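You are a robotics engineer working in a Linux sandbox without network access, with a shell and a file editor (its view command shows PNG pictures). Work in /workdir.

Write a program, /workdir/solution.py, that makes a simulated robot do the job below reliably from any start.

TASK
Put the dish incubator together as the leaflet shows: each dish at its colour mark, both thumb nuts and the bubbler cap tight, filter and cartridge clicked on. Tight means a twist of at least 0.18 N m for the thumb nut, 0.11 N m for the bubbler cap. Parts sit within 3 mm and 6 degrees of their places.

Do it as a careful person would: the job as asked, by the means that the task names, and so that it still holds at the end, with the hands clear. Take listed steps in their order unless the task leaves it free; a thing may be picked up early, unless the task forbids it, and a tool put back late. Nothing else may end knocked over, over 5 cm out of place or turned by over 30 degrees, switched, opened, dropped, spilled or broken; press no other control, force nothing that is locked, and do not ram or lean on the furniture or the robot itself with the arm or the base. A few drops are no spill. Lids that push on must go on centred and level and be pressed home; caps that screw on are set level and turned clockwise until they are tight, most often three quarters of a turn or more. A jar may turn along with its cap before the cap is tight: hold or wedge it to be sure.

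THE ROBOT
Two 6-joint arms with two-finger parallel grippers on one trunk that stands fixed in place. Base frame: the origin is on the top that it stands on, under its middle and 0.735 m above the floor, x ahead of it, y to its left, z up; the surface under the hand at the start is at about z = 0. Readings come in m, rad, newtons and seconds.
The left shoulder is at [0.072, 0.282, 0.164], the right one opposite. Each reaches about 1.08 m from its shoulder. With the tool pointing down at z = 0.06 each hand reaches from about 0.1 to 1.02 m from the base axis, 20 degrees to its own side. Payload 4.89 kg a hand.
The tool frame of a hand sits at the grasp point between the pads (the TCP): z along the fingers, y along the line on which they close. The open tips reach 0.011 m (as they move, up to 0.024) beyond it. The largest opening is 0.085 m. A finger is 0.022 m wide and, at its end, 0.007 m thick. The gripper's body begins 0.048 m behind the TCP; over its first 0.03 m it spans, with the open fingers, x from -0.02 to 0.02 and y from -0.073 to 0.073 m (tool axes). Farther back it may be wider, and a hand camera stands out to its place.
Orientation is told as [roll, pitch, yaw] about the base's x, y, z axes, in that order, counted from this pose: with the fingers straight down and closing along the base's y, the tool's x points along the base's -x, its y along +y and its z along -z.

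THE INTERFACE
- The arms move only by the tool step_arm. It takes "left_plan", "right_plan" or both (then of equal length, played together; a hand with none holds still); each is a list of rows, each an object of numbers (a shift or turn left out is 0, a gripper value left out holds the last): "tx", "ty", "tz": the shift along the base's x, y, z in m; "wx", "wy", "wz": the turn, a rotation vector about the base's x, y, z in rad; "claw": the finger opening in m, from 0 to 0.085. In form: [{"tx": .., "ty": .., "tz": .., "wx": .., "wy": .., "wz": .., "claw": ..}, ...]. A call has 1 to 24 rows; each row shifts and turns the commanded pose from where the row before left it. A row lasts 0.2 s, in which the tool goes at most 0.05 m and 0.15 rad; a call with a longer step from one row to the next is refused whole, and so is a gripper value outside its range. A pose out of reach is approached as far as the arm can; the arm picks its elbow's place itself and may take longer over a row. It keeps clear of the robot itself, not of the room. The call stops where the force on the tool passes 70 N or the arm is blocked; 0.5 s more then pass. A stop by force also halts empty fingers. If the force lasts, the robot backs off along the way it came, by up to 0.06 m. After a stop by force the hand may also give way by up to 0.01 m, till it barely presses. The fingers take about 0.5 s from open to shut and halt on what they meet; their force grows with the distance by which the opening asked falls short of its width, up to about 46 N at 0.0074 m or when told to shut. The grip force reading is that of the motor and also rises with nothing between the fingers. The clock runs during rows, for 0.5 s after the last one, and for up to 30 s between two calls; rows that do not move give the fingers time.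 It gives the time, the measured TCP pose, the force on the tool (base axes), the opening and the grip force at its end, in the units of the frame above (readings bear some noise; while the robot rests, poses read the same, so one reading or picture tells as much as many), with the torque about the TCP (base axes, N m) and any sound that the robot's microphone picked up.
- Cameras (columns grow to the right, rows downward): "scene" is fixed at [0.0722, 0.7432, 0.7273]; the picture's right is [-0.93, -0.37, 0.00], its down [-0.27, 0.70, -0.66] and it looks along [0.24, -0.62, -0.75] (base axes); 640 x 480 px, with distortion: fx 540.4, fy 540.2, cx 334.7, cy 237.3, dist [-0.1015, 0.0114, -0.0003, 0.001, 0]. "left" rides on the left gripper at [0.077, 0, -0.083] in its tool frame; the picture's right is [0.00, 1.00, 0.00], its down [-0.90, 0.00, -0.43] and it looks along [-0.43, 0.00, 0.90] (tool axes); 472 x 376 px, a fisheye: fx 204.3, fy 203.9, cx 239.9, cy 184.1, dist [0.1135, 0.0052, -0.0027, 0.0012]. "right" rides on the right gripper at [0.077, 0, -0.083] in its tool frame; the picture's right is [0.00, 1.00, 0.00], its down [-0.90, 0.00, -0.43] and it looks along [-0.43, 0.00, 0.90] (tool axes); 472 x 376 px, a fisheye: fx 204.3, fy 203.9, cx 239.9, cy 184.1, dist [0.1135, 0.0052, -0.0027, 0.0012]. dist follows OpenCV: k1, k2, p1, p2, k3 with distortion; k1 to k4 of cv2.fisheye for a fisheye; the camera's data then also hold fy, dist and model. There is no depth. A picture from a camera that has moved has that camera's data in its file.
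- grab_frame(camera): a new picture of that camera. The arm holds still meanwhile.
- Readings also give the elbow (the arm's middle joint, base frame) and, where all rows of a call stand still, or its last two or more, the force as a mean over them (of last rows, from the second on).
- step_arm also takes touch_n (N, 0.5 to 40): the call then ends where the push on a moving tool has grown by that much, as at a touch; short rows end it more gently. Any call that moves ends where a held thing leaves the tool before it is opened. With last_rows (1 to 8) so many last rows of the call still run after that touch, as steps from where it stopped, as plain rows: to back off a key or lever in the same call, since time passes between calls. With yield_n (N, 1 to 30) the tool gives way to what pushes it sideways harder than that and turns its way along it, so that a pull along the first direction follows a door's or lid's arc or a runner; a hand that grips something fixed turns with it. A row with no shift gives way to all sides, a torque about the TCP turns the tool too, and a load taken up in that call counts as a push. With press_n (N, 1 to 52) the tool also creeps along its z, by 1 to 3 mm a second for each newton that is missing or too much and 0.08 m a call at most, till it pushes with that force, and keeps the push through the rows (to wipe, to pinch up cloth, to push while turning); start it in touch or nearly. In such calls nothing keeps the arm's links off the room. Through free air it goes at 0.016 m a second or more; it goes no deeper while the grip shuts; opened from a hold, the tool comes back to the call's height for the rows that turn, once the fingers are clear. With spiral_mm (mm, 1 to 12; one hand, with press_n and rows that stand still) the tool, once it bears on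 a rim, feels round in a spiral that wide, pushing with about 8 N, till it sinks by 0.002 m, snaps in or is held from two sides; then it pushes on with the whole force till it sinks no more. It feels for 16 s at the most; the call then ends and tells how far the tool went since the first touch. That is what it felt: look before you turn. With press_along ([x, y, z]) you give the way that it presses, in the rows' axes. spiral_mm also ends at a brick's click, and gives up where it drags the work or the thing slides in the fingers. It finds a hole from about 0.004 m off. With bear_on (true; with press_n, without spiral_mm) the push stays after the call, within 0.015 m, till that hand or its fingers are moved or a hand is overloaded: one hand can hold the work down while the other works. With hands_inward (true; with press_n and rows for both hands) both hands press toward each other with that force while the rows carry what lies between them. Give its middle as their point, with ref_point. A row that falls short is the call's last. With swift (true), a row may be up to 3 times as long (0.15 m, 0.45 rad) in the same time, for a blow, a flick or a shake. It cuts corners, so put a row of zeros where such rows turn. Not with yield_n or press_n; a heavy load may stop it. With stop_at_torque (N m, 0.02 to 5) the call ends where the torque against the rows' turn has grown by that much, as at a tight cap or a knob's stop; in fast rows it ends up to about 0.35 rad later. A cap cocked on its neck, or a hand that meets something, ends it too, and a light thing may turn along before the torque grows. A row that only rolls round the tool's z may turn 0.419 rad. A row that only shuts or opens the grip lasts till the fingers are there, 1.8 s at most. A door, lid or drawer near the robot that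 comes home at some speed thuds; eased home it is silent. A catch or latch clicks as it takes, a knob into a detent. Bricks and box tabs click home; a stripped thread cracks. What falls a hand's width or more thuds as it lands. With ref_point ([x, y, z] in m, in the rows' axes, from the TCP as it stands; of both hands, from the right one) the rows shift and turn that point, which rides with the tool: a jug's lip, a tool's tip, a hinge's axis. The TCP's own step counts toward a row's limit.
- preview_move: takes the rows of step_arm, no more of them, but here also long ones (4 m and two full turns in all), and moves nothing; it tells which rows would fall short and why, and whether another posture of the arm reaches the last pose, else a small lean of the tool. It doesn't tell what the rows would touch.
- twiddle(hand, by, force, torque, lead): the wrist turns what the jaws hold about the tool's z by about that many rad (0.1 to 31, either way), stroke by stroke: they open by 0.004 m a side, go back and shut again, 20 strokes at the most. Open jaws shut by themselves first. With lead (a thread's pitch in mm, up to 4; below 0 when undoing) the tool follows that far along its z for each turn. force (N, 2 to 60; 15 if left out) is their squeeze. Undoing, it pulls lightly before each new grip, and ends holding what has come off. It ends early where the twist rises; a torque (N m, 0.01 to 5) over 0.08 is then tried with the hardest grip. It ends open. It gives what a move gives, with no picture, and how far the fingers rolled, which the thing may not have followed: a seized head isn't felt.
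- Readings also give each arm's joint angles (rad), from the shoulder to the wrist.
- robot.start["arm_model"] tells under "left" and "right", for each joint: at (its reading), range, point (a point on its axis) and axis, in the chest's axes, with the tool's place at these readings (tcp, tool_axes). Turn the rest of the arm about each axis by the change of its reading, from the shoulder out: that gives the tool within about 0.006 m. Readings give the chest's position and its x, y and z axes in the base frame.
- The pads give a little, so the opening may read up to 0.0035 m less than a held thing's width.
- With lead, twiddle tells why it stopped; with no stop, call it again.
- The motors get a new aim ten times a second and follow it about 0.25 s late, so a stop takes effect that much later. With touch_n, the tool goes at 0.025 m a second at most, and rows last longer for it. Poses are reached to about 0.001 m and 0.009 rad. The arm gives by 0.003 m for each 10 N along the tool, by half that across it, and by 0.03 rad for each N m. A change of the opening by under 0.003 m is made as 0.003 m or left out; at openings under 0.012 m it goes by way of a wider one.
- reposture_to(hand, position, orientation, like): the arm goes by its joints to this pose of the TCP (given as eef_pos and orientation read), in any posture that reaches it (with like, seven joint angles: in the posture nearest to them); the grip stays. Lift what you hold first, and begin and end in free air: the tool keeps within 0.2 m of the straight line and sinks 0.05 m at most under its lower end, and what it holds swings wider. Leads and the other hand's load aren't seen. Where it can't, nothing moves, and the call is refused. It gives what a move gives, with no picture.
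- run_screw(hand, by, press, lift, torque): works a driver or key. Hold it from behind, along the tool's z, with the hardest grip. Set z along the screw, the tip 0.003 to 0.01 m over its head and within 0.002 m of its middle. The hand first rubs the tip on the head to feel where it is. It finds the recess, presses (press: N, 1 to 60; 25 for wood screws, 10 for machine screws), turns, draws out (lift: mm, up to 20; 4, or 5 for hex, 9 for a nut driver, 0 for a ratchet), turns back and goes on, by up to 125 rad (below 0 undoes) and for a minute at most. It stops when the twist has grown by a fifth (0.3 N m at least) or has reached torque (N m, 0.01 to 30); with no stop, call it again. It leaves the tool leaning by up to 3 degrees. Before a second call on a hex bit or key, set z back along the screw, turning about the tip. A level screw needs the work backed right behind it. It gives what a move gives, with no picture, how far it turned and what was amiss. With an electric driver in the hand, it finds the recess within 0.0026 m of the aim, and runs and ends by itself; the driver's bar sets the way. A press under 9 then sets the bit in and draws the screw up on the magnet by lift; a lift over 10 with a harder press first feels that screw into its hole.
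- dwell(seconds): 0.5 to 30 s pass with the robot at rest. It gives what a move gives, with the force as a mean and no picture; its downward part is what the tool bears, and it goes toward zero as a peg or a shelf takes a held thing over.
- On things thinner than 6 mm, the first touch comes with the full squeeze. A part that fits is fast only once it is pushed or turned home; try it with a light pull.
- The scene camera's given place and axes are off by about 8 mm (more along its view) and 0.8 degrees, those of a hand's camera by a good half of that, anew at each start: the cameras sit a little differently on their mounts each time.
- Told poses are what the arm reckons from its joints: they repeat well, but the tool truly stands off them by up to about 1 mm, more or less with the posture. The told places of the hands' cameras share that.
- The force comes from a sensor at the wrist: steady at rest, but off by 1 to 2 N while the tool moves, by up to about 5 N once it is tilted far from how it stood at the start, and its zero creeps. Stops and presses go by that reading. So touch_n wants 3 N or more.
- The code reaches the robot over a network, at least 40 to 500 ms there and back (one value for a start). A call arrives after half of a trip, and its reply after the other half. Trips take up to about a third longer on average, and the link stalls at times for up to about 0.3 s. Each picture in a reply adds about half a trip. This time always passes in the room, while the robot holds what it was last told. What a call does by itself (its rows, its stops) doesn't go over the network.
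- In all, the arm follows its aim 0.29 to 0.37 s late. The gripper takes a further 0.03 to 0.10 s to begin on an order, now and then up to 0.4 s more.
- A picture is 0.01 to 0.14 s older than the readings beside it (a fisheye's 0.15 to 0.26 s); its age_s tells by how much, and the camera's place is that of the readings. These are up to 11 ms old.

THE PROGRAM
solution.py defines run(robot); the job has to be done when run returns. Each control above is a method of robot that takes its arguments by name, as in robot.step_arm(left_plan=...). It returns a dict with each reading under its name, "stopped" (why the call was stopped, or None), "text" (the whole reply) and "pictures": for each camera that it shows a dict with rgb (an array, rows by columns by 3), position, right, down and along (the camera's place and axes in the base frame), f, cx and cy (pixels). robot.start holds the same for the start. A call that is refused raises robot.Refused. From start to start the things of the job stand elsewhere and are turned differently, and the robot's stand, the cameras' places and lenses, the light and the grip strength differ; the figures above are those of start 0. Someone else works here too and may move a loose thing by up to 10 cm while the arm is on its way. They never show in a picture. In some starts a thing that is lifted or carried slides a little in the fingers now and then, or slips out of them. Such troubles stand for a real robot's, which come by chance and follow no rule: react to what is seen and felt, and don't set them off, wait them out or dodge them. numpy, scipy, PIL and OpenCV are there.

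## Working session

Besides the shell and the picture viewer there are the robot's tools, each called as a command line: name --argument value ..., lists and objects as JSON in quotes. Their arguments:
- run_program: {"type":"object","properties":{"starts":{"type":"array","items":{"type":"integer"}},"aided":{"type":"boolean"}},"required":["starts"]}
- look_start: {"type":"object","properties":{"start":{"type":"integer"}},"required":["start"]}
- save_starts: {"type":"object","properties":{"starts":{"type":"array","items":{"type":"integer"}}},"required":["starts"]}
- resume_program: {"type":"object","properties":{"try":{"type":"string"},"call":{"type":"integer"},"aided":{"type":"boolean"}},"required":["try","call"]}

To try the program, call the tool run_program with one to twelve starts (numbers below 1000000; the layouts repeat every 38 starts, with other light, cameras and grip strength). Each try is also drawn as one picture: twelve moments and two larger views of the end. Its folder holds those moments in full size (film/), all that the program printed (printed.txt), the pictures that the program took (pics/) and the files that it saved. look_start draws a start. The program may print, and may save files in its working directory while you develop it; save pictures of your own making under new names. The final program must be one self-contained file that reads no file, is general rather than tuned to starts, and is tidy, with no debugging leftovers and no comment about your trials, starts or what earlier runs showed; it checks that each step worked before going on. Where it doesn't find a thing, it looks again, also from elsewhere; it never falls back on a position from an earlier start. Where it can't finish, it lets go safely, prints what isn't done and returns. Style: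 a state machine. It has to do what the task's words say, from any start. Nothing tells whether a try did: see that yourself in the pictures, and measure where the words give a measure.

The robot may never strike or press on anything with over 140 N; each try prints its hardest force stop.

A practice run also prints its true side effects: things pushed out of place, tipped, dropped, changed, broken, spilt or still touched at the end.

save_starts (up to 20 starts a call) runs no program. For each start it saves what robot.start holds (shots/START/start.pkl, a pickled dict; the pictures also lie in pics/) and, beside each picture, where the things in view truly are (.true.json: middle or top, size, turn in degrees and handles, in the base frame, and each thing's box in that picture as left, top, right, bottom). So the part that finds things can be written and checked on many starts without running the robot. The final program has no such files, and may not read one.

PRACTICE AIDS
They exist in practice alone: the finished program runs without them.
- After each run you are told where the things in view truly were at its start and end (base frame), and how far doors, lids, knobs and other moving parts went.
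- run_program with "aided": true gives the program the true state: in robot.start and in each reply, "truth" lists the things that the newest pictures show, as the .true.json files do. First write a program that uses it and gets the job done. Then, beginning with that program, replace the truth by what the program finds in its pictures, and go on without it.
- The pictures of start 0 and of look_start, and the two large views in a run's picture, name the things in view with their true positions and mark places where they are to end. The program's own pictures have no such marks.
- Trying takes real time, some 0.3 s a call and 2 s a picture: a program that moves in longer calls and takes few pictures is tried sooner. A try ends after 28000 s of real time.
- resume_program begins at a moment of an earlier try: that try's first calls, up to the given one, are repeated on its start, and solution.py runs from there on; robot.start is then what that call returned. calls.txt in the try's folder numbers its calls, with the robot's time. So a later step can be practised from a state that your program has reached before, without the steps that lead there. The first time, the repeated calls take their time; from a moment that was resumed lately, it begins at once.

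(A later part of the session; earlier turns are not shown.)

run_program --starts '[143,151,116,124,83,130,122,120,108,129,125,149]' --aided true

```text
start 143: the program ran to its end; ended at 376 s after 177 calls; force stops 0; side effects: none; picture: runs/032_start143/film.png
truly, at the start (base frame, m): dish plate middle [0.268, 0.182, 0.015], turned 96.0 degrees; dish plate middle [0.194, 0.345, 0.015], turned -29.0 degrees; blue culture dish middle [0.188, -0.262, 0.015], turned -89.0 degrees; red culture dish middle [0.252, -0.196, 0.015], turned -89.0 degrees; green culture dish middle [0.253, -0.261, 0.015], turned -89.0 degrees; yellow culture dish middle [0.187, -0.197, 0.015], turned -89.0 degrees; chamber cover middle [0.396, 0.323, 0.037], turned 78.0 degrees; humidifier bottle middle [0.386, 0.143, 0.042], turned -155.0 degrees; thumb nut middle [0.201, -0.331, 0.016], turned 18.0 degrees; thumb nut middle [0.253, -0.368, 0.015], turned -9.0 degrees; bubbler cap middle [0.372, -0.353, 0.025], turned 133.0 degrees; gas filter middle [0.321, -0.261, 0.024], turned -89.0 degrees; carbon cartridge middle [0.401, -0.227, 0.021], turned 128.0 degrees; incubator leaflet middle [0.56, -0.003, 0.133], turned -89.0 degrees; incubator kit board middle [0.29, -0.006, 0.023], turned -89.0 degrees
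truly, at the end (base frame, m): dish plate middle [0.32, 0.075, 0.04], turned 91.0 degrees; dish plate middle [0.194, 0.345, 0.015], turned -29.0 degrees; blue culture dish middle [0.188, -0.262, 0.015], turned -89.0 degrees; red culture dish middle [0.252, -0.196, 0.015], turned -89.0 degrees; green culture dish middle [0.253, -0.261, 0.015], turned -89.0 degrees; yellow culture dish middle [0.187, -0.197, 0.015], turned -89.0 degrees; chamber cover middle [0.396, 0.323, 0.037], turned 78.0 degrees; humidifier bottle middle [0.386, 0.143, 0.042], turned -155.0 degrees; thumb nut middle [0.201, -0.331, 0.016], turned 18.0 degrees; thumb nut middle [0.253, -0.368, 0.015], turned -9.0 degrees; bubbler cap middle [0.372, -0.353, 0.025], turned 133.0 degrees; gas filter middle [0.321, -0.261, 0.024], turned -89.0 degrees; carbon cartridge middle [0.401, -0.227, 0.021], turned 128.0 degrees
dish plate: it does not go in
dish plate: the left hand did not get where it was sent: stopped in row 8 (left hand): the held thing left the tool; the commanded pose is now the measured one
dish plate: it cannot be made out from above
dish plate: it cannot be made out from above
dish plate: it cannot be made out from above
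dish plate: it cannot be made out from above
dish plate: it cannot be made out from above
Not done: dish plate, dish plate, blue dish, red dish, green dish, yellow dish, cover, thumb nut, thumb nut, bottle, bubbler cap, gas filter, cartridge
real 867 s, calls 177, pictures 28

start 151: the program ran to its end; ended at 1126 s after 377 calls; force stops 0; side effects: none; picture: runs/032_start151/film.png
truly, at the start (base frame, m): dish plate middle [0.314, 0.256, 0.015], turned -93.0 degrees; dish plate middle [0.317, 0.417, 0.015], turned -97.0 degrees; blue culture dish middle [0.233, -0.198, 0.015], turned -96.0 degrees; red culture dish middle [0.305, -0.14, 0.015], turned -96.0 degrees; green culture dish middle [0.298, -0.205, 0.015], turned -96.0 degrees; yellow culture dish middle [0.241, -0.133, 0.015], turned -96.0 degrees; chamber cover middle [0.504, 0.337, 0.037], turned -12.0 degrees; humidifier bottle middle [0.463, -0.136, 0.042], turned -66.0 degrees; thumb nut middle [0.226, -0.264, 0.015], turned -96.0 degrees; thumb nut middle [0.345, -0.3, 0.015], turned -64.0 degrees; bubbler cap middle [0.429, -0.32, 0.025], turned 37.0 degrees; gas filter middle [0.391, -0.246, 0.024], turned 39.0 degrees; carbon cartridge middle [0.485, -0.221, 0.021], turned -163.0 degrees; incubator leaflet middle [0.634, 0.014, 0.133], turned -96.0 degrees; incubator kit board middle [0.366, 0.044, 0.023], turned -96.0 degrees; incubator base middle [0.294, 0.052, 0.055], turned -96.0 degrees
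truly, at the end (base frame, m): dish plate middle [0.304, 0.147, 0.055], turned -96.0 degrees; dish plate middle [0.294, 0.061, 0.055], turned -96.0 degrees; blue culture dish middle [0.33, 0.145, 0.064], turned -90.0 degrees; red culture dish middle [0.32, 0.059, 0.064], turned -90.0 degrees; green culture dish middle [0.278, 0.15, 0.064], turned -96.0 degrees; yellow culture dish middle [0.269, 0.063, 0.064], turned 174.0 degrees; chamber cover middle [0.299, 0.103, 0.077], turned -96.0 degrees; humidifier bottle middle [0.315, -0.04, 0.082], turned -6.0 degrees; thumb nut middle [0.343, 0.099, 0.093], turned -80.0 degrees; thumb nut middle [0.255, 0.108, 0.093], turned -73.0 degrees; bubbler cap middle [0.315, -0.04, 0.099], turned -42.0 degrees; gas filter middle [0.315, -0.04, 0.137], turned 1.0 degrees; carbon cartridge middle [0.244, -0.042, 0.077], turned 116.0 degrees
All done.
real 2809 s, calls 377, pictures 64

start 116: the program ran to its end; ended at 1178 s after 384 calls; force stops 0; side effects: none; picture: runs/032_start116/film.png
truly, at the start (base frame, m): dish plate middle [0.41, 0.122, 0.015], turned 99.0 degrees; dish plate middle [0.262, 0.384, 0.015], turned 43.0 degrees; blue culture dish middle [0.222, -0.224, 0.015], turned -90.0 degrees; red culture dish middle [0.288, -0.159, 0.015], turned -90.0 degrees; green culture dish middle [0.287, -0.224, 0.015], turned -90.0 degrees; yellow culture dish middle [0.223, -0.159, 0.015], turned -90.0 degrees; chamber cover middle [0.424, 0.373, 0.037], turned 107.0 degrees; humidifier bottle middle [0.431, -0.062, 0.042], turned -37.0 degrees; thumb nut middle [0.205, -0.273, 0.015], turned 88.0 degrees; thumb nut middle [0.301, -0.301, 0.015], turned 35.0 degrees; bubbler cap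 middle [0.39, -0.318, 0.025], turned -56.0 degrees; gas filter middle [0.355, -0.225, 0.024], turned -90.0 degrees; carbon cartridge middle [0.451, -0.203, 0.021], turned -87.0 degrees; incubator leaflet middle [0.599, 0.028, 0.133], turned -90.0 degrees; incubator kit board middle [0.329, 0.03, 0.023], turned -90.0 degrees
truly, at the end (base frame, m): dish plate middle [0.256, 0.04, 0.055], turned -90.0 degrees; dish plate middle [0.256, 0.126, 0.055], turned 90.0 degrees; blue culture dish middle [0.282, 0.126, 0.064], turned -52.0 degrees; red culture dish middle [0.283, 0.04, 0.064], turned -100.0 degrees; green culture dish middle [0.23, 0.125, 0.064], turned -76.0 degrees; yellow culture dish middle [0.23, 0.039, 0.064], turned 164.0 degrees; chamber cover middle [0.257, 0.083, 0.077], turned 90.0 degrees; humidifier bottle middle [0.287, -0.058, 0.082], turned -90.0 degrees; thumb nut middle [0.301, 0.083, 0.093], turned 98.0 degrees; thumb nut middle [0.213, 0.083, 0.093], turned 81.0 degrees; bubbler cap middle [0.287, -0.058, 0.099], turned -65.0 degrees; gas filter middle [0.287, -0.058, 0.137], turned -68.0 degrees; carbon cartridge middle [0.218, -0.066, 0.078], turned -57.0 degrees
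All done.
real 2934 s, calls 384, pictures 64

start 124: the program ran to its end; ended at 1398 s after 447 calls; force stops 0; side effects: none; picture: runs/032_start124/film.png
truly, at the start (base frame, m): dish plate middle [0.357, 0.058, 0.015], turned 112.0 degrees; dish plate middle [0.112, 0.215, 0.015], turned 175.0 degrees; blue culture dish middle [0.257, -0.317, 0.015], turned 110.0 degrees; red culture dish middle [0.303, -0.235, 0.015], turned -162.0 degrees; green culture dish middle [0.325, -0.311, 0.015], turned -77.0 degrees; yellow culture dish middle [0.247, -0.263, 0.015], turned -77.0 degrees; chamber cover middle [0.315, 0.206, 0.037], turned -77.0 degrees; humidifier bottle middle [0.382, -0.078, 0.042], turned 153.0 degrees; thumb nut middle [0.29, -0.447, 0.015], turned 179.0 degrees; thumb nut middle [0.303, -0.373, 0.015], turned -158.0 degrees; bubbler cap middle [0.499, -0.382, 0.025], turned -37.0 degrees; gas filter middle [0.384, -0.283, 0.024], turned 42.0 degrees; carbon cartridge middle [0.518, -0.297, 0.021], turned 16.0 degrees; incubator leaflet middle [0.567, 0.008, 0.133], turned -77.0 degrees
truly, at the end (base frame, m): dish plate middle [0.232, -0.062, 0.055], turned -76.0 degrees; dish plate middle [0.211, 0.021, 0.055], turned -76.0 degrees; blue culture dish middle [0.236, 0.028, 0.064], turned 79.0 degrees; red culture dish middle [0.257, -0.056, 0.064], turned -50.0 degrees; green culture dish middle [0.186, 0.015, 0.064], turned -20.0 degrees; yellow culture dish middle [0.206, -0.068, 0.064], turned -14.0 degrees; chamber cover middle [0.222, -0.02, 0.077], turned -76.0 degrees; humidifier bottle middle [0.285, -0.151, 0.082], turned 104.0 degrees; thumb nut middle [0.18, -0.031, 0.093], turned -144.0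 degrees; thumb nut middle [0.265, -0.01, 0.093], turned 156.0 degrees; bubbler cap middle [0.285, -0.151, 0.099], turned 176.0 degrees; gas filter middle [0.285, -0.151, 0.137], turned 110.0 degrees; carbon cartridge middle [0.22, -0.175, 0.077], turned 152.0 degrees
yellow dish: it is no longer where it was seen
bubbler cap: it is no longer where it was seen
All done.
real 3344 s, calls 447, pictures 70

start 83: the program ran to its end; ended at 1437 s after 466 calls; force stops 0; side effects: none; picture: runs/032_start83/film.png
truly, at the start (base frame, m): dish plate middle [0.462, 0.157, 0.015], turned -29.0 degrees; dish plate middle [0.299, 0.461, 0.015], turned 68.0 degrees; blue culture dish middle [0.17, -0.153, 0.015], turned -103.0 degrees; red culture dish middle [0.248, -0.104, 0.015], turned -103.0 degrees; green culture dish middle [0.233, -0.167, 0.015], turned -103.0 degrees; yellow culture dish middle [0.184, -0.09, 0.015], turned -103.0 degrees; chamber cover middle [0.521, 0.361, 0.037], turned 126.0 degrees; humidifier bottle middle [0.286, -0.328, 0.038], turned 149.0 degrees; thumb nut middle [0.178, -0.298, 0.013], turned 171.0 degrees; thumb nut middle [0.261, -0.24, 0.015], turned -80.0 degrees; bubbler cap middle [0.391, -0.253, 0.025], turned 147.0 degrees; gas filter middle [0.3, -0.182, 0.024], turned -103.0 degrees; carbon cartridge middle [0.352, -0.177, 0.021], turned -121.0 degrees; incubator leaflet middle [0.591, 0.013, 0.133], turned -103.0 degrees; incubator kit board middle [0.328, 0.073, 0.023], turned -103.0 degrees
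truly, at the end (base frame, m): dish plate middle [0.278, 0.181, 0.055], turned -102.0 degrees; dish plate middle [0.259, 0.097, 0.055], turned 78.0 degrees; blue culture dish middle [0.303, 0.177, 0.064], turned -76.0 degrees; red culture dish middle [0.284, 0.092, 0.064], turned -142.0 degrees; green culture dish middle [0.253, 0.186, 0.064], turned -34.0 degrees; yellow culture dish middle [0.233, 0.103, 0.064], turned -63.0 degrees; chamber cover middle [0.268, 0.139, 0.077], turned 78.0 degrees; humidifier bottle middle [0.267, -0.007, 0.082], turned 167.0 degrees; thumb nut middle [0.225, 0.148, 0.093], turned 45.0 degrees; thumb nut middle [0.311, 0.13, 0.093], turned -84.0 degrees; bubbler cap middle [0.267, -0.007, 0.099], turned 34.0 degrees; gas filter middle [0.267, -0.007, 0.137], turned -97.0 degrees; carbon cartridge middle [0.197, 0.001, 0.077], turned 110.0 degrees
bottle: it is no longer where it was seen
bottle: neither hand can take it
All done.
real 3603 s, calls 466, pictures 72

start 130: the program ran to its end; ended at 1277 s after 405 calls; force stops 0; side effects: none; picture: runs/032_start130/film.png
truly, at the start (base frame, m): dish plate middle [0.233, 0.084, 0.015], turned -77.0 degrees; dish plate middle [0.202, 0.248, 0.015], turned 2.0 degrees; blue culture dish middle [0.289, -0.409, 0.015], turned -10.0 degrees; red culture dish middle [0.334, -0.299, 0.015], turned -80.0 degrees; green culture dish middle [0.345, -0.363, 0.015], turned -80.0 degrees; yellow culture dish middle [0.27, -0.31, 0.015], turned -80.0 degrees; chamber cover middle [0.368, 0.153, 0.037], turned -80.0 degrees; humidifier bottle middle [0.452, -0.102, 0.042], turned -77.0 degrees; thumb nut middle [0.302, -0.475, 0.015], turned 105.0 degrees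; thumb nut middle [0.356, -0.429, 0.015], turned -80.0 degrees; bubbler cap middle [0.509, -0.415, 0.025], turned 0.0 degrees; gas filter middle [0.401, -0.338, 0.024], turned -82.0 degrees; carbon cartridge middle [0.459, -0.348, 0.021], turned -66.0 degrees; incubator leaflet middle [0.607, -0.051, 0.133], turned -80.0 degrees; incubator kit board middle [0.341, -0.105, 0.023], turned -80.0 degrees; incubator base middle [0.27, -0.117, 0.055], turned -80.0 degrees
truly, at the end (base frame, m): dish plate middle [0.253, -0.025, 0.055], turned -80.0 degrees; dish plate middle [0.269, -0.109, 0.055], turned -80.0 degrees; blue culture dish middle [0.279, -0.02, 0.064], turned 22.0 degrees; red culture dish middle [0.295, -0.104, 0.064], turned 8.0 degrees; green culture dish middle [0.227, -0.029, 0.064], turned -25.0 degrees; yellow culture dish middle [0.244, -0.113, 0.064], turned -31.0 degrees; chamber cover middle [0.262, -0.067, 0.077], turned -80.0 degrees; humidifier bottle middle [0.315, -0.202, 0.082], turned -80.0 degrees; thumb nut middle [0.304, -0.059, 0.093], turned 177.0 degrees; thumb nut middle [0.218, -0.074, 0.093], turned -29.0 degrees; bubbler cap middle [0.315, -0.202, 0.099], turned -176.0 degrees; gas filter middle [0.315, -0.202, 0.137], turned -49.0 degrees; carbon cartridge middle [0.248, -0.221, 0.077], turned 151.0 degrees
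All done.
real 3241 s, calls 405, pictures 66

start 122: the program ran to its end; ended at 1325 s after 475 calls; force stops 0; side effects: none; picture: runs/032_start122/film.png
truly, at the start (base frame, m): dish plate middle [0.439, 0.031, 0.015], turned 62.0 degrees; dish plate middle [0.28, 0.309, 0.015], turned 31.0 degrees; blue culture dish middle [0.208, -0.171, 0.015], turned -99.0 degrees; red culture dish middle [0.331, -0.113, 0.015], turned -159.0 degrees; green culture dish middle [0.272, -0.181, 0.015], turned -99.0 degrees; yellow culture dish middle [0.218, -0.107, 0.015], turned -99.0 degrees; chamber cover middle [0.55, 0.335, 0.037], turned 167.0 degrees; humidifier bottle middle [0.211, -0.288, 0.042], turned 12.0 degrees; thumb nut middle [0.197, -0.237, 0.015], turned -99.0 degrees; thumb nut middle [0.261, -0.247, 0.015], turned -99.0 degrees; bubbler cap middle [0.406, -0.248, 0.025], turned -9.0 degrees; gas filter middle [0.339, -0.192, 0.024], turned -99.0 degrees; carbon cartridge middle [0.577, -0.264, 0.013], turned -27.0 degrees; incubator leaflet middle [0.618, 0.021, 0.133], turned -99.0 degrees; incubator kit board middle [0.352, 0.064, 0.023], turned -99.0 degrees; incubator base middle [0.281, 0.076, 0.055], turned -99.0 degrees
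truly, at the end (base frame, m): dish plate middle [0.283, 0.085, 0.055], turned 81.0 degrees; dish plate middle [0.296, 0.17, 0.055], turned -99.0 degrees; blue culture dish middle [0.322, 0.166, 0.064], turned -72.0 degrees; red culture dish middle [0.309, 0.08, 0.064], turned 171.0 degrees; green culture dish middle [0.27, 0.174, 0.064], turned -14.0 degrees; yellow culture dish middle [0.257, 0.089, 0.064], turned -22.0 degrees; chamber cover middle [0.289, 0.127, 0.077], turned 81.0 degrees; humidifier bottle middle [0.297, -0.018, 0.082], turned 81.0 degrees; thumb nut middle [0.332, 0.12, 0.093], turned -69.0 degrees; thumb nut middle [0.245, 0.134, 0.093], turned -28.0 degrees; bubbler cap middle [0.297, -0.018, 0.099], turned 121.0 degrees; gas filter middle [0.297, -0.018, 0.137], turned -81.0 degrees; carbon cartridge middle [0.226, -0.014, 0.077], turned -107.0 degrees
dish plate: the right hand did not get where it was sent: stopped in row 6 (right hand): the held thing left the tool; the commanded pose is now the measured one
blue dish: the left hand did not get all the way down
yellow dish: the left hand did not get where it was sent: stopped in row 13 (left hand): the held thing left the tool; the commanded pose is now the measured one
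thumb nut: the left hand did not get where it was sent: stopped in row 6 (left hand): the held thing left the tool; the commanded pose is now the measured one
All done.
real 3105 s, calls 475, pictures 79

start 120: the program ran to its end; ended at 1520 s after 493 calls; force stops 0; side effects: none; picture: runs/032_start120/film.png
truly, at the start (base frame, m): dish plate middle [0.25, 0.217, 0.015], turned -85.0 degrees; dish plate middle [0.228, 0.375, 0.015], turned -79.0 degrees; blue culture dish middle [0.232, -0.244, 0.015], turned -88.0 degrees; red culture dish middle [0.295, -0.177, 0.015], turned -88.0 degrees; green culture dish middle [0.297, -0.242, 0.015], turned -88.0 degrees; yellow culture dish middle [0.23, -0.179, 0.015], turned -88.0 degrees; chamber cover middle [0.393, 0.265, 0.037], turned -88.0 degrees; humidifier bottle middle [0.348, -0.365, 0.042], turned -1.0 degrees; thumb nut middle [0.234, -0.311, 0.015], turned -88.0 degrees; thumb nut middle [0.286, -0.322, 0.015], turned 104.0 degrees; bubbler cap middle [0.426, -0.347, 0.025], turned 135.0 degrees; gas filter middle [0.446, -0.283, 0.024], turned 25.0 degrees; carbon cartridge middle [0.461, -0.208, 0.021], turned 178.0 degrees; incubator leaflet middle [0.6, 0.021, 0.133], turned -88.0 degrees; incubator kit board middle [0.33, 0.014, 0.023], turned -88.0 degrees
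truly, at the end (base frame, m): dish plate middle [0.258, 0.021, 0.055], turned 91.0 degrees; dish plate middle [0.256, 0.107, 0.055], turned -89.0 degrees; blue culture dish middle [0.282, 0.108, 0.064], turned -77.0 degrees; red culture dish middle [0.285, 0.022, 0.064], turned -93.0 degrees; green culture dish middle [0.231, 0.107, 0.064], turned -64.0 degrees; yellow culture dish middle [0.233, 0.021, 0.064], turned 172.0 degrees; chamber cover middle [0.257, 0.064, 0.077], turned -88.0 degrees; humidifier bottle middle [0.29, -0.077, 0.082], turned 1.0 degrees; thumb nut middle [0.301, 0.065, 0.093], turned -91.0 degrees; thumb nut middle [0.213, 0.063, 0.093], turned 51.0 degrees; bubbler cap middle [0.29, -0.077, 0.099], turned -143.0 degrees; gas filter middle [0.29, -0.077, 0.137], turned 43.0 degrees; carbon cartridge middle [0.221, -0.087, 0.077], turned 127.0 degrees
dish plate: it does not go in
All done.
real 3697 s, calls 493, pictures 69

start 108: the program ran to its end; ended at 1435 s after 476 calls; force stops 0; side effects: none; picture: runs/032_start108/film.png
truly, at the start (base frame, m): dish plate middle [0.158, 0.038, 0.013], turned -15.0 degrees; dish plate middle [0.192, 0.165, 0.015], turned -29.0 degrees; blue culture dish middle [0.197, -0.468, 0.015], turned 102.0 degrees; red culture dish middle [0.259, -0.397, 0.015], turned -93.0 degrees; green culture dish middle [0.256, -0.462, 0.015], turned -93.0 degrees; yellow culture dish middle [0.194, -0.394, 0.015], turned -93.0 degrees; chamber cover middle [0.389, 0.038, 0.037], turned -93.0 degrees; humidifier bottle middle [0.095, -0.559, 0.018], turned 156.0 degrees; thumb nut middle [0.188, -0.526, 0.015], turned -93.0 degrees; thumb nut middle [0.305, -0.525, 0.015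], turned -25.0 degrees; bubbler cap middle [0.349, -0.585, 0.025], turned 128.0 degrees; gas filter middle [0.324, -0.465, 0.024], turned -93.0 degrees; carbon cartridge middle [0.418, -0.512, 0.021], turned 32.0 degrees; incubator leaflet middle [0.578, -0.245, 0.133], turned -92.0 degrees; incubator kit board middle [0.308, -0.209, 0.023], turned -93.0 degrees; incubator base middle [0.236, -0.205, 0.055], turned -93.0 degrees
truly, at the end (base frame, m): dish plate middle [0.239, -0.11, 0.055], turned -92.0 degrees; dish plate middle [0.236, -0.197, 0.055], turned 88.0 degrees; blue culture dish middle [0.265, -0.11, 0.064], turned 160.0 degrees; red culture dish middle [0.261, -0.197, 0.064], turned -10.0 degrees; green culture dish middle [0.213, -0.109, 0.064], turned -51.0 degrees; yellow culture dish middle [0.21, -0.195, 0.064], turned -169.0 degrees; chamber cover middle [0.237, -0.153, 0.077], turned -91.0 degrees; humidifier bottle middle [0.262, -0.296, 0.082], turned -2.0 degrees; thumb nut middle [0.281, -0.155, 0.093], turned -77.0 degrees; thumb nut middle [0.193, -0.152, 0.093], turned -2.0 degrees; bubbler cap middle [0.262, -0.296, 0.099], turned -12.0 degrees; gas filter middle [0.262, -0.296, 0.137], turned -71.0 degrees; carbon cartridge middle [0.191, -0.302, 0.078], turned 92.0 degrees
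survey: the right camera did not get a clear look at the incubator
cartridge: the right hand did not get where it was sent: stopped in row 15 (right hand): the held thing left the tool; the commanded pose is now the measured one
All done.
real 3691 s, calls 476, pictures 79

start 129: the program ran to its end; ended at 1353 s after 454 calls; force stops 0; side effects: none; picture: runs/032_start129/film.png
truly, at the start (base frame, m): dish plate middle [0.422, 0.148, 0.015], turned 66.0 degrees; dish plate middle [0.263, 0.387, 0.015], turned 178.0 degrees; blue culture dish middle [0.166, -0.184, 0.015], turned -131.0 degrees; red culture dish middle [0.254, -0.138, 0.015], turned -99.0 degrees; green culture dish middle [0.244, -0.202, 0.015], turned -99.0 degrees; yellow culture dish middle [0.189, -0.128, 0.015], turned -99.0 degrees; chamber cover middle [0.441, 0.377, 0.037], turned 76.0 degrees; humidifier bottle middle [0.033, -0.277, 0.034], turned 28.0 degrees; thumb nut middle [0.197, -0.312, 0.015], turned 158.0 degrees; thumb nut middle [0.233, -0.268, 0.015], turned -99.0 degrees; bubbler cap middle [0.362, -0.256, 0.025], turned -53.0 degrees; gas filter middle [0.305, -0.187, 0.024], turned -15.0 degrees; carbon cartridge middle [0.35, -0.206, 0.021], turned 148.0 degrees; incubator leaflet middle [0.589, 0.002, 0.133], turned -99.0 degrees; incubator kit board middle [0.322, 0.044, 0.023], turned -99.0 degrees
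truly, at the end (base frame, m): dish plate middle [0.252, 0.063, 0.055], turned 81.0 degrees; dish plate middle [0.265, 0.149, 0.055], turned 81.0 degrees; blue culture dish middle [0.291, 0.145, 0.064], turned -95.0 degrees; red culture dish middle [0.278, 0.06, 0.064], turned -68.0 degrees; green culture dish middle [0.24, 0.153, 0.064], turned -48.0 degrees; yellow culture dish middle [0.226, 0.067, 0.064], turned -49.0 degrees; chamber cover middle [0.26, 0.106, 0.077], turned -99.0 degrees; humidifier bottle middle [0.266, -0.038, 0.082], turned -99.0 degrees; thumb nut middle [0.215, 0.113, 0.093], turned 164.0 degrees; thumb nut middle [0.302, 0.099, 0.093], turned -69.0 degrees; bubbler cap middle [0.266, -0.038, 0.099], turned 95.0 degrees; gas filter middle [0.266, -0.038, 0.137], turned 29.0 degrees; carbon cartridge middle [0.197, -0.037, 0.077], turned -91.0 degrees
bottle: it is no longer where it was seen
bottle: it is no longer where it was seen
All done.
real 3235 s, calls 454, pictures 79

start 125: the program ran to its end; ended at 1345 s after 450 calls; force stops 0; side effects: none; picture: runs/032_start125/film.png
truly, at the start (base frame, m): dish plate middle [0.351, -0.016, 0.015], turned -174.0 degrees; dish plate middle [0.169, 0.278, 0.015], turned -92.0 degrees; blue culture dish middle [0.187, -0.284, 0.015], turned -86.0 degrees; red culture dish middle [0.248, -0.215, 0.015], turned -86.0 degrees; green culture dish middle [0.252, -0.28, 0.015], turned -86.0 degrees; yellow culture dish middle [0.183, -0.219, 0.015], turned -86.0 degrees; chamber cover middle [0.331, 0.259, 0.037], turned 82.0 degrees; humidifier bottle middle [0.504, -0.352, 0.018], turned 83.0 degrees; thumb nut middle [0.211, -0.358, 0.015], turned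 172.0 degrees; thumb nut middle [0.256, -0.347, 0.015], turned -86.0 degrees; bubbler cap middle [0.324, -0.373, 0.025], turned -117.0 degrees; gas filter middle [0.332, -0.282, 0.024], turned -30.0 degrees; carbon cartridge middle [0.418, -0.292, 0.021], turned 59.0 degrees; incubator leaflet middle [0.548, -0.061, 0.133], turned -87.0 degrees
truly, at the end (base frame, m): dish plate middle [0.204, -0.019, 0.055], turned 93.0 degrees; dish plate middle [0.198, 0.067, 0.055], turned 93.0 degrees; blue culture dish middle [0.224, 0.068, 0.064], turned -86.0 degrees; red culture dish middle [0.23, -0.018, 0.064], turned -85.0 degrees; green culture dish middle [0.172, 0.065, 0.064], turned 12.0 degrees; yellow culture dish middle [0.178, -0.02, 0.064], turned -43.0 degrees; chamber cover middle [0.201, 0.024, 0.077], turned -87.0 degrees; humidifier bottle middle [0.24, -0.116, 0.082], turned 92.0 degrees; thumb nut middle [0.245, 0.027, 0.093], turned 149.0 degrees; thumb nut middle [0.157, 0.022, 0.093], turned -55.0 degrees; bubbler cap middle [0.24, -0.116, 0.099], turned 22.0 degrees; gas filter middle [0.24, -0.116, 0.137], turned 37.0 degrees; carbon cartridge middle [0.171, -0.127, 0.077], turned 162.0 degrees
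All done.
real 3179 s, calls 450, pictures 70

start 149: the program ran to its end; ended at 1187 s after 440 calls; force stops 0; side effects: none; picture: runs/032_start149/film.png
truly, at the start (base frame, m): dish plate middle [0.405, 0.068, 0.015], turned 132.0 degrees; dish plate middle [0.22, 0.228, 0.015], turned -144.0 degrees; blue culture dish middle [0.241, -0.29, 0.015], turned -84.0 degrees; red culture dish middle [0.299, -0.219, 0.015], turned -84.0 degrees; green culture dish middle [0.317, -0.324, 0.015], turned -132.0 degrees; yellow culture dish middle [0.234, -0.226, 0.015], turned -84.0 degrees; chamber cover middle [0.366, 0.229, 0.037], turned -84.0 degrees; humidifier bottle middle [0.557, -0.327, 0.018], turned -73.0 degrees; thumb nut middle [0.249, -0.401, 0.015], turned -179.0 degrees; thumb nut middle [0.339, -0.382, 0.015], turned 94.0 degrees; bubbler cap middle [0.411, -0.339, 0.043], turned -84.0 degrees; gas filter middle [0.378, -0.293, 0.024], turned 77.0 degrees; carbon cartridge middle [0.482, -0.239, 0.021], turned -107.0 degrees; incubator leaflet middle [0.589, 0.0, 0.133], turned -84.0 degrees; incubator kit board middle [0.32, -0.026, 0.023], turned -84.0 degrees
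truly, at the end (base frame, m): dish plate middle [0.246, -0.025, 0.055], turned 96.0 degrees; dish plate middle [0.239, 0.061, 0.055], turned 96.0 degrees; blue culture dish middle [0.264, 0.064, 0.064], turned -56.0 degrees; red culture dish middle [0.273, -0.022, 0.064], turned -1.0 degrees; green culture dish middle [0.213, 0.058, 0.064], turned -110.0 degrees; yellow culture dish middle [0.221, -0.029, 0.064], turned 172.0 degrees; chamber cover middle [0.243, 0.018, 0.077], turned -84.0 degrees; humidifier bottle middle [0.287, -0.12, 0.082], turned 7.0 degrees; thumb nut middle [0.287, 0.022, 0.093], turned 129.0 degrees; thumb nut middle [0.199, 0.014, 0.093], turned 136.0 degrees; bubbler cap middle [0.287, -0.12, 0.099], turned -34.0 degrees; gas filter middle [0.287, -0.12, 0.137], turned 169.0 degrees; carbon cartridge middle [0.218, -0.135, 0.077], turned -87.0 degrees
green dish: the fingers did not close on it
cover: the left hand did not get where it was sent: stopped in row 4 (left hand): the held thing left the tool; the commanded pose is now the measured one
cartridge: the right hand did not get where it was sent: stopped in row 10 (right hand): the held thing left the tool; the commanded pose is now the measured one
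All done.
real 2846 s, calls 440, pictures 75
```

```bash
cd /workdir; cut -c1-220 runs/032_start143/log.txt | sed -n 1,140p
```

```text
survey   None        c29 v0 t53 r230 cpu35.0 missing [] {'blue': (69, 93), 'red': (69, 7), 'green': (-69, 93), 'yellow': (-69, 7)} cam [array([-0.7, -3.6, -8. ]), array([-0.5,  4.4,  5.2])]
inspect  dish plate  c33 v10 t94 r291 cpu2.2 
plan     dish plate  c35 v11 t94 r299 cpu1.0 left lean 15/15 gap 1.9/9.7 aside False
approach dish plate  c38 v11 t103 r307 cpu0.5 err[-0.4  0.1 -0.5] tilt 0/0 yaw 1
grip     dish plate  c41 v12 t111 r323 cpu0.0 w 55.9
deliver  dish plate  c43 v12 t114 r334 cpu0.1 hold err[-0.1 -0.1  7.6] tilt 0/4 yaw -0 base[-0.3  0.7]
     feel True [0.4 0.  7.3] F [ 0.3  0.2 -1.1]
     feel True [1.7 0.7 7.7] F [-0.6  0.2 -2.4]
     feel True [-0.2  0.9 10.3] F [-0.1 -0.3 -1.7]
     feel True [-0.1  0.1  7.6] F [ 0.1  0.1 -1.6]
     feel True [-1.5  0.2  9.9] F [-0.1  0.3 -2.2]
     feel True [ 0.2 -1.5  7.5] F [-0.4  0.4 -2.1]
     feel True [ 1.4 -0.8  7.6] F [-0.3  0.1 -1.7]
     feel True [0.4 0.2 7.2] F [ 0.2 -0.6 -1.4]
     feel True [-0.1 -1.2  7.6] F [ 0.2 -0.2 -2.1]
     feel True [2.5 0.7 9.8] F [-0.2  0.  -2.1]
     feel True [ 0.2  3.  12.6] F [-0.1 -0.4 -1.2]
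     feel True [-1.5  2.1 12.6] F [-0.6 -0.7 -1.8]
     feel True [-2.9  0.3 10. ] F [-0.7 -0.3 -1.5]
     feel True [-1.5 -2.9 12.2] F [-0.2 -0.7 -2. ]
     feel True [ 0.5 -2.7 12. ] F [-0.8 -0.8 -1.5]
     feel True [ 2.3 -1.1 10.8] F [ 0.3 -0.2 -1.8]
seat     dish plate  c92 v13 t219 r609 cpu0.2 
dish plate: it does not go in
recover  dish plate  c94 v13 t219 r611 cpu0.2 
     . step_arm ['stopped in row 8 (left hand): the held thing left the tool'] z 169.8
     follow miss [-91.3  51.3  99.3] at [287.   48.6 169.8] -37.17970365988226 t: 222.3 ; left_eef_pos: [0.287, 0.0486, 0.1698] ; left_orientation: [-0.001, 0.183, -0.649] ; left_contact_force: [-0.5, 0.1, -0.5] ; left_f
put_aside dish plate  c95 v13 t222 r617 cpu0.1 
dish plate: the left hand did not get where it was sent: stopped in row 8 (left hand): the held thing left the tool; the commanded pose is now the measured one
recover  dish plate  c96 v13 t225 r621 cpu0.0 
seek     dish plate  c100 v13 t230 r631 cpu0.3 
inspect  dish plate  c103 v14 t236 r640 cpu0.3 
plan     dish plate  c108 v15 t241 r652 cpu0.5 left lean 0/0 gap 5.8/8.1 aside False
approach dish plate  c111 v15 t250 r663 cpu0.2 err[ -5.1   3.5 -25.5] tilt 0/30 yaw -4
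dish plate: it cannot be made out from above
recover  dish plate  c112 v16 t252 r667 cpu0.0 
seek     dish plate  c116 v16 t258 r677 cpu0.2 
inspect  dish plate  c119 v17 t264 r687 cpu0.2 
plan     dish plate  c124 v18 t270 r698 cpu0.5 left lean 0/0 gap 8.0/8.1 aside False
approach dish plate  c127 v18 t278 r710 cpu0.2 err[ -5.    0.5 -25.5] tilt 0/30 yaw 0
dish plate: it cannot be made out from above
recover  dish plate  c128 v19 t281 r713 cpu0.0 
seek     dish plate  c132 v19 t288 r726 cpu0.3 
inspect  dish plate  c135 v20 t294 r735 cpu0.2 
plan     dish plate  c140 v21 t300 r747 cpu0.6 left lean 0/0 gap 8.0/8.1 aside False
approach dish plate  c143 v21 t308 r756 cpu0.2 err[ -5.2   0.8 -25.5] tilt 0/30 yaw -1
dish plate: it cannot be made out from above
recover  dish plate  c144 v22 t311 r760 cpu0.0 
seek     dish plate  c148 v22 t317 r771 cpu0.3 
inspect  dish plate  c151 v23 t323 r781 cpu0.2 
plan     dish plate  c156 v24 t329 r793 cpu0.5 left lean 0/0 gap 8.0/8.1 aside False
approach dish plate  c159 v24 t337 r805 cpu0.2 err[ -5.    1.  -25.5] tilt 0/30 yaw 0
dish plate: it cannot be made out from above
recover  dish plate  c160 v25 t340 r808 cpu0.0 
seek     dish plate  c164 v25 t348 r822 cpu0.3 
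inspect  dish plate  c168 v26 t356 r836 cpu0.3 
plan     dish plate  c173 v27 t362 r848 cpu0.5 left lean 0/0 gap 7.3/8.1 aside False
approach dish plate  c176 v27 t370 r860 cpu0.2 err[ -5.3   1.9 -25.5] tilt 0/30 yaw -2
dish plate: it cannot be made out from above
give_up  dish plate  c176 v28 t370 r860 cpu0.0 
Not done: dish plate, dish plate, blue dish, red dish, green dish, yellow dish, cover, thumb nut, thumb nut, bottle, bubbler cap, gas filter, cartridge
finish   dish plate  c177 v28 t375 r867 cpu0.0 
real 867 s, calls 177, pictures 28
```

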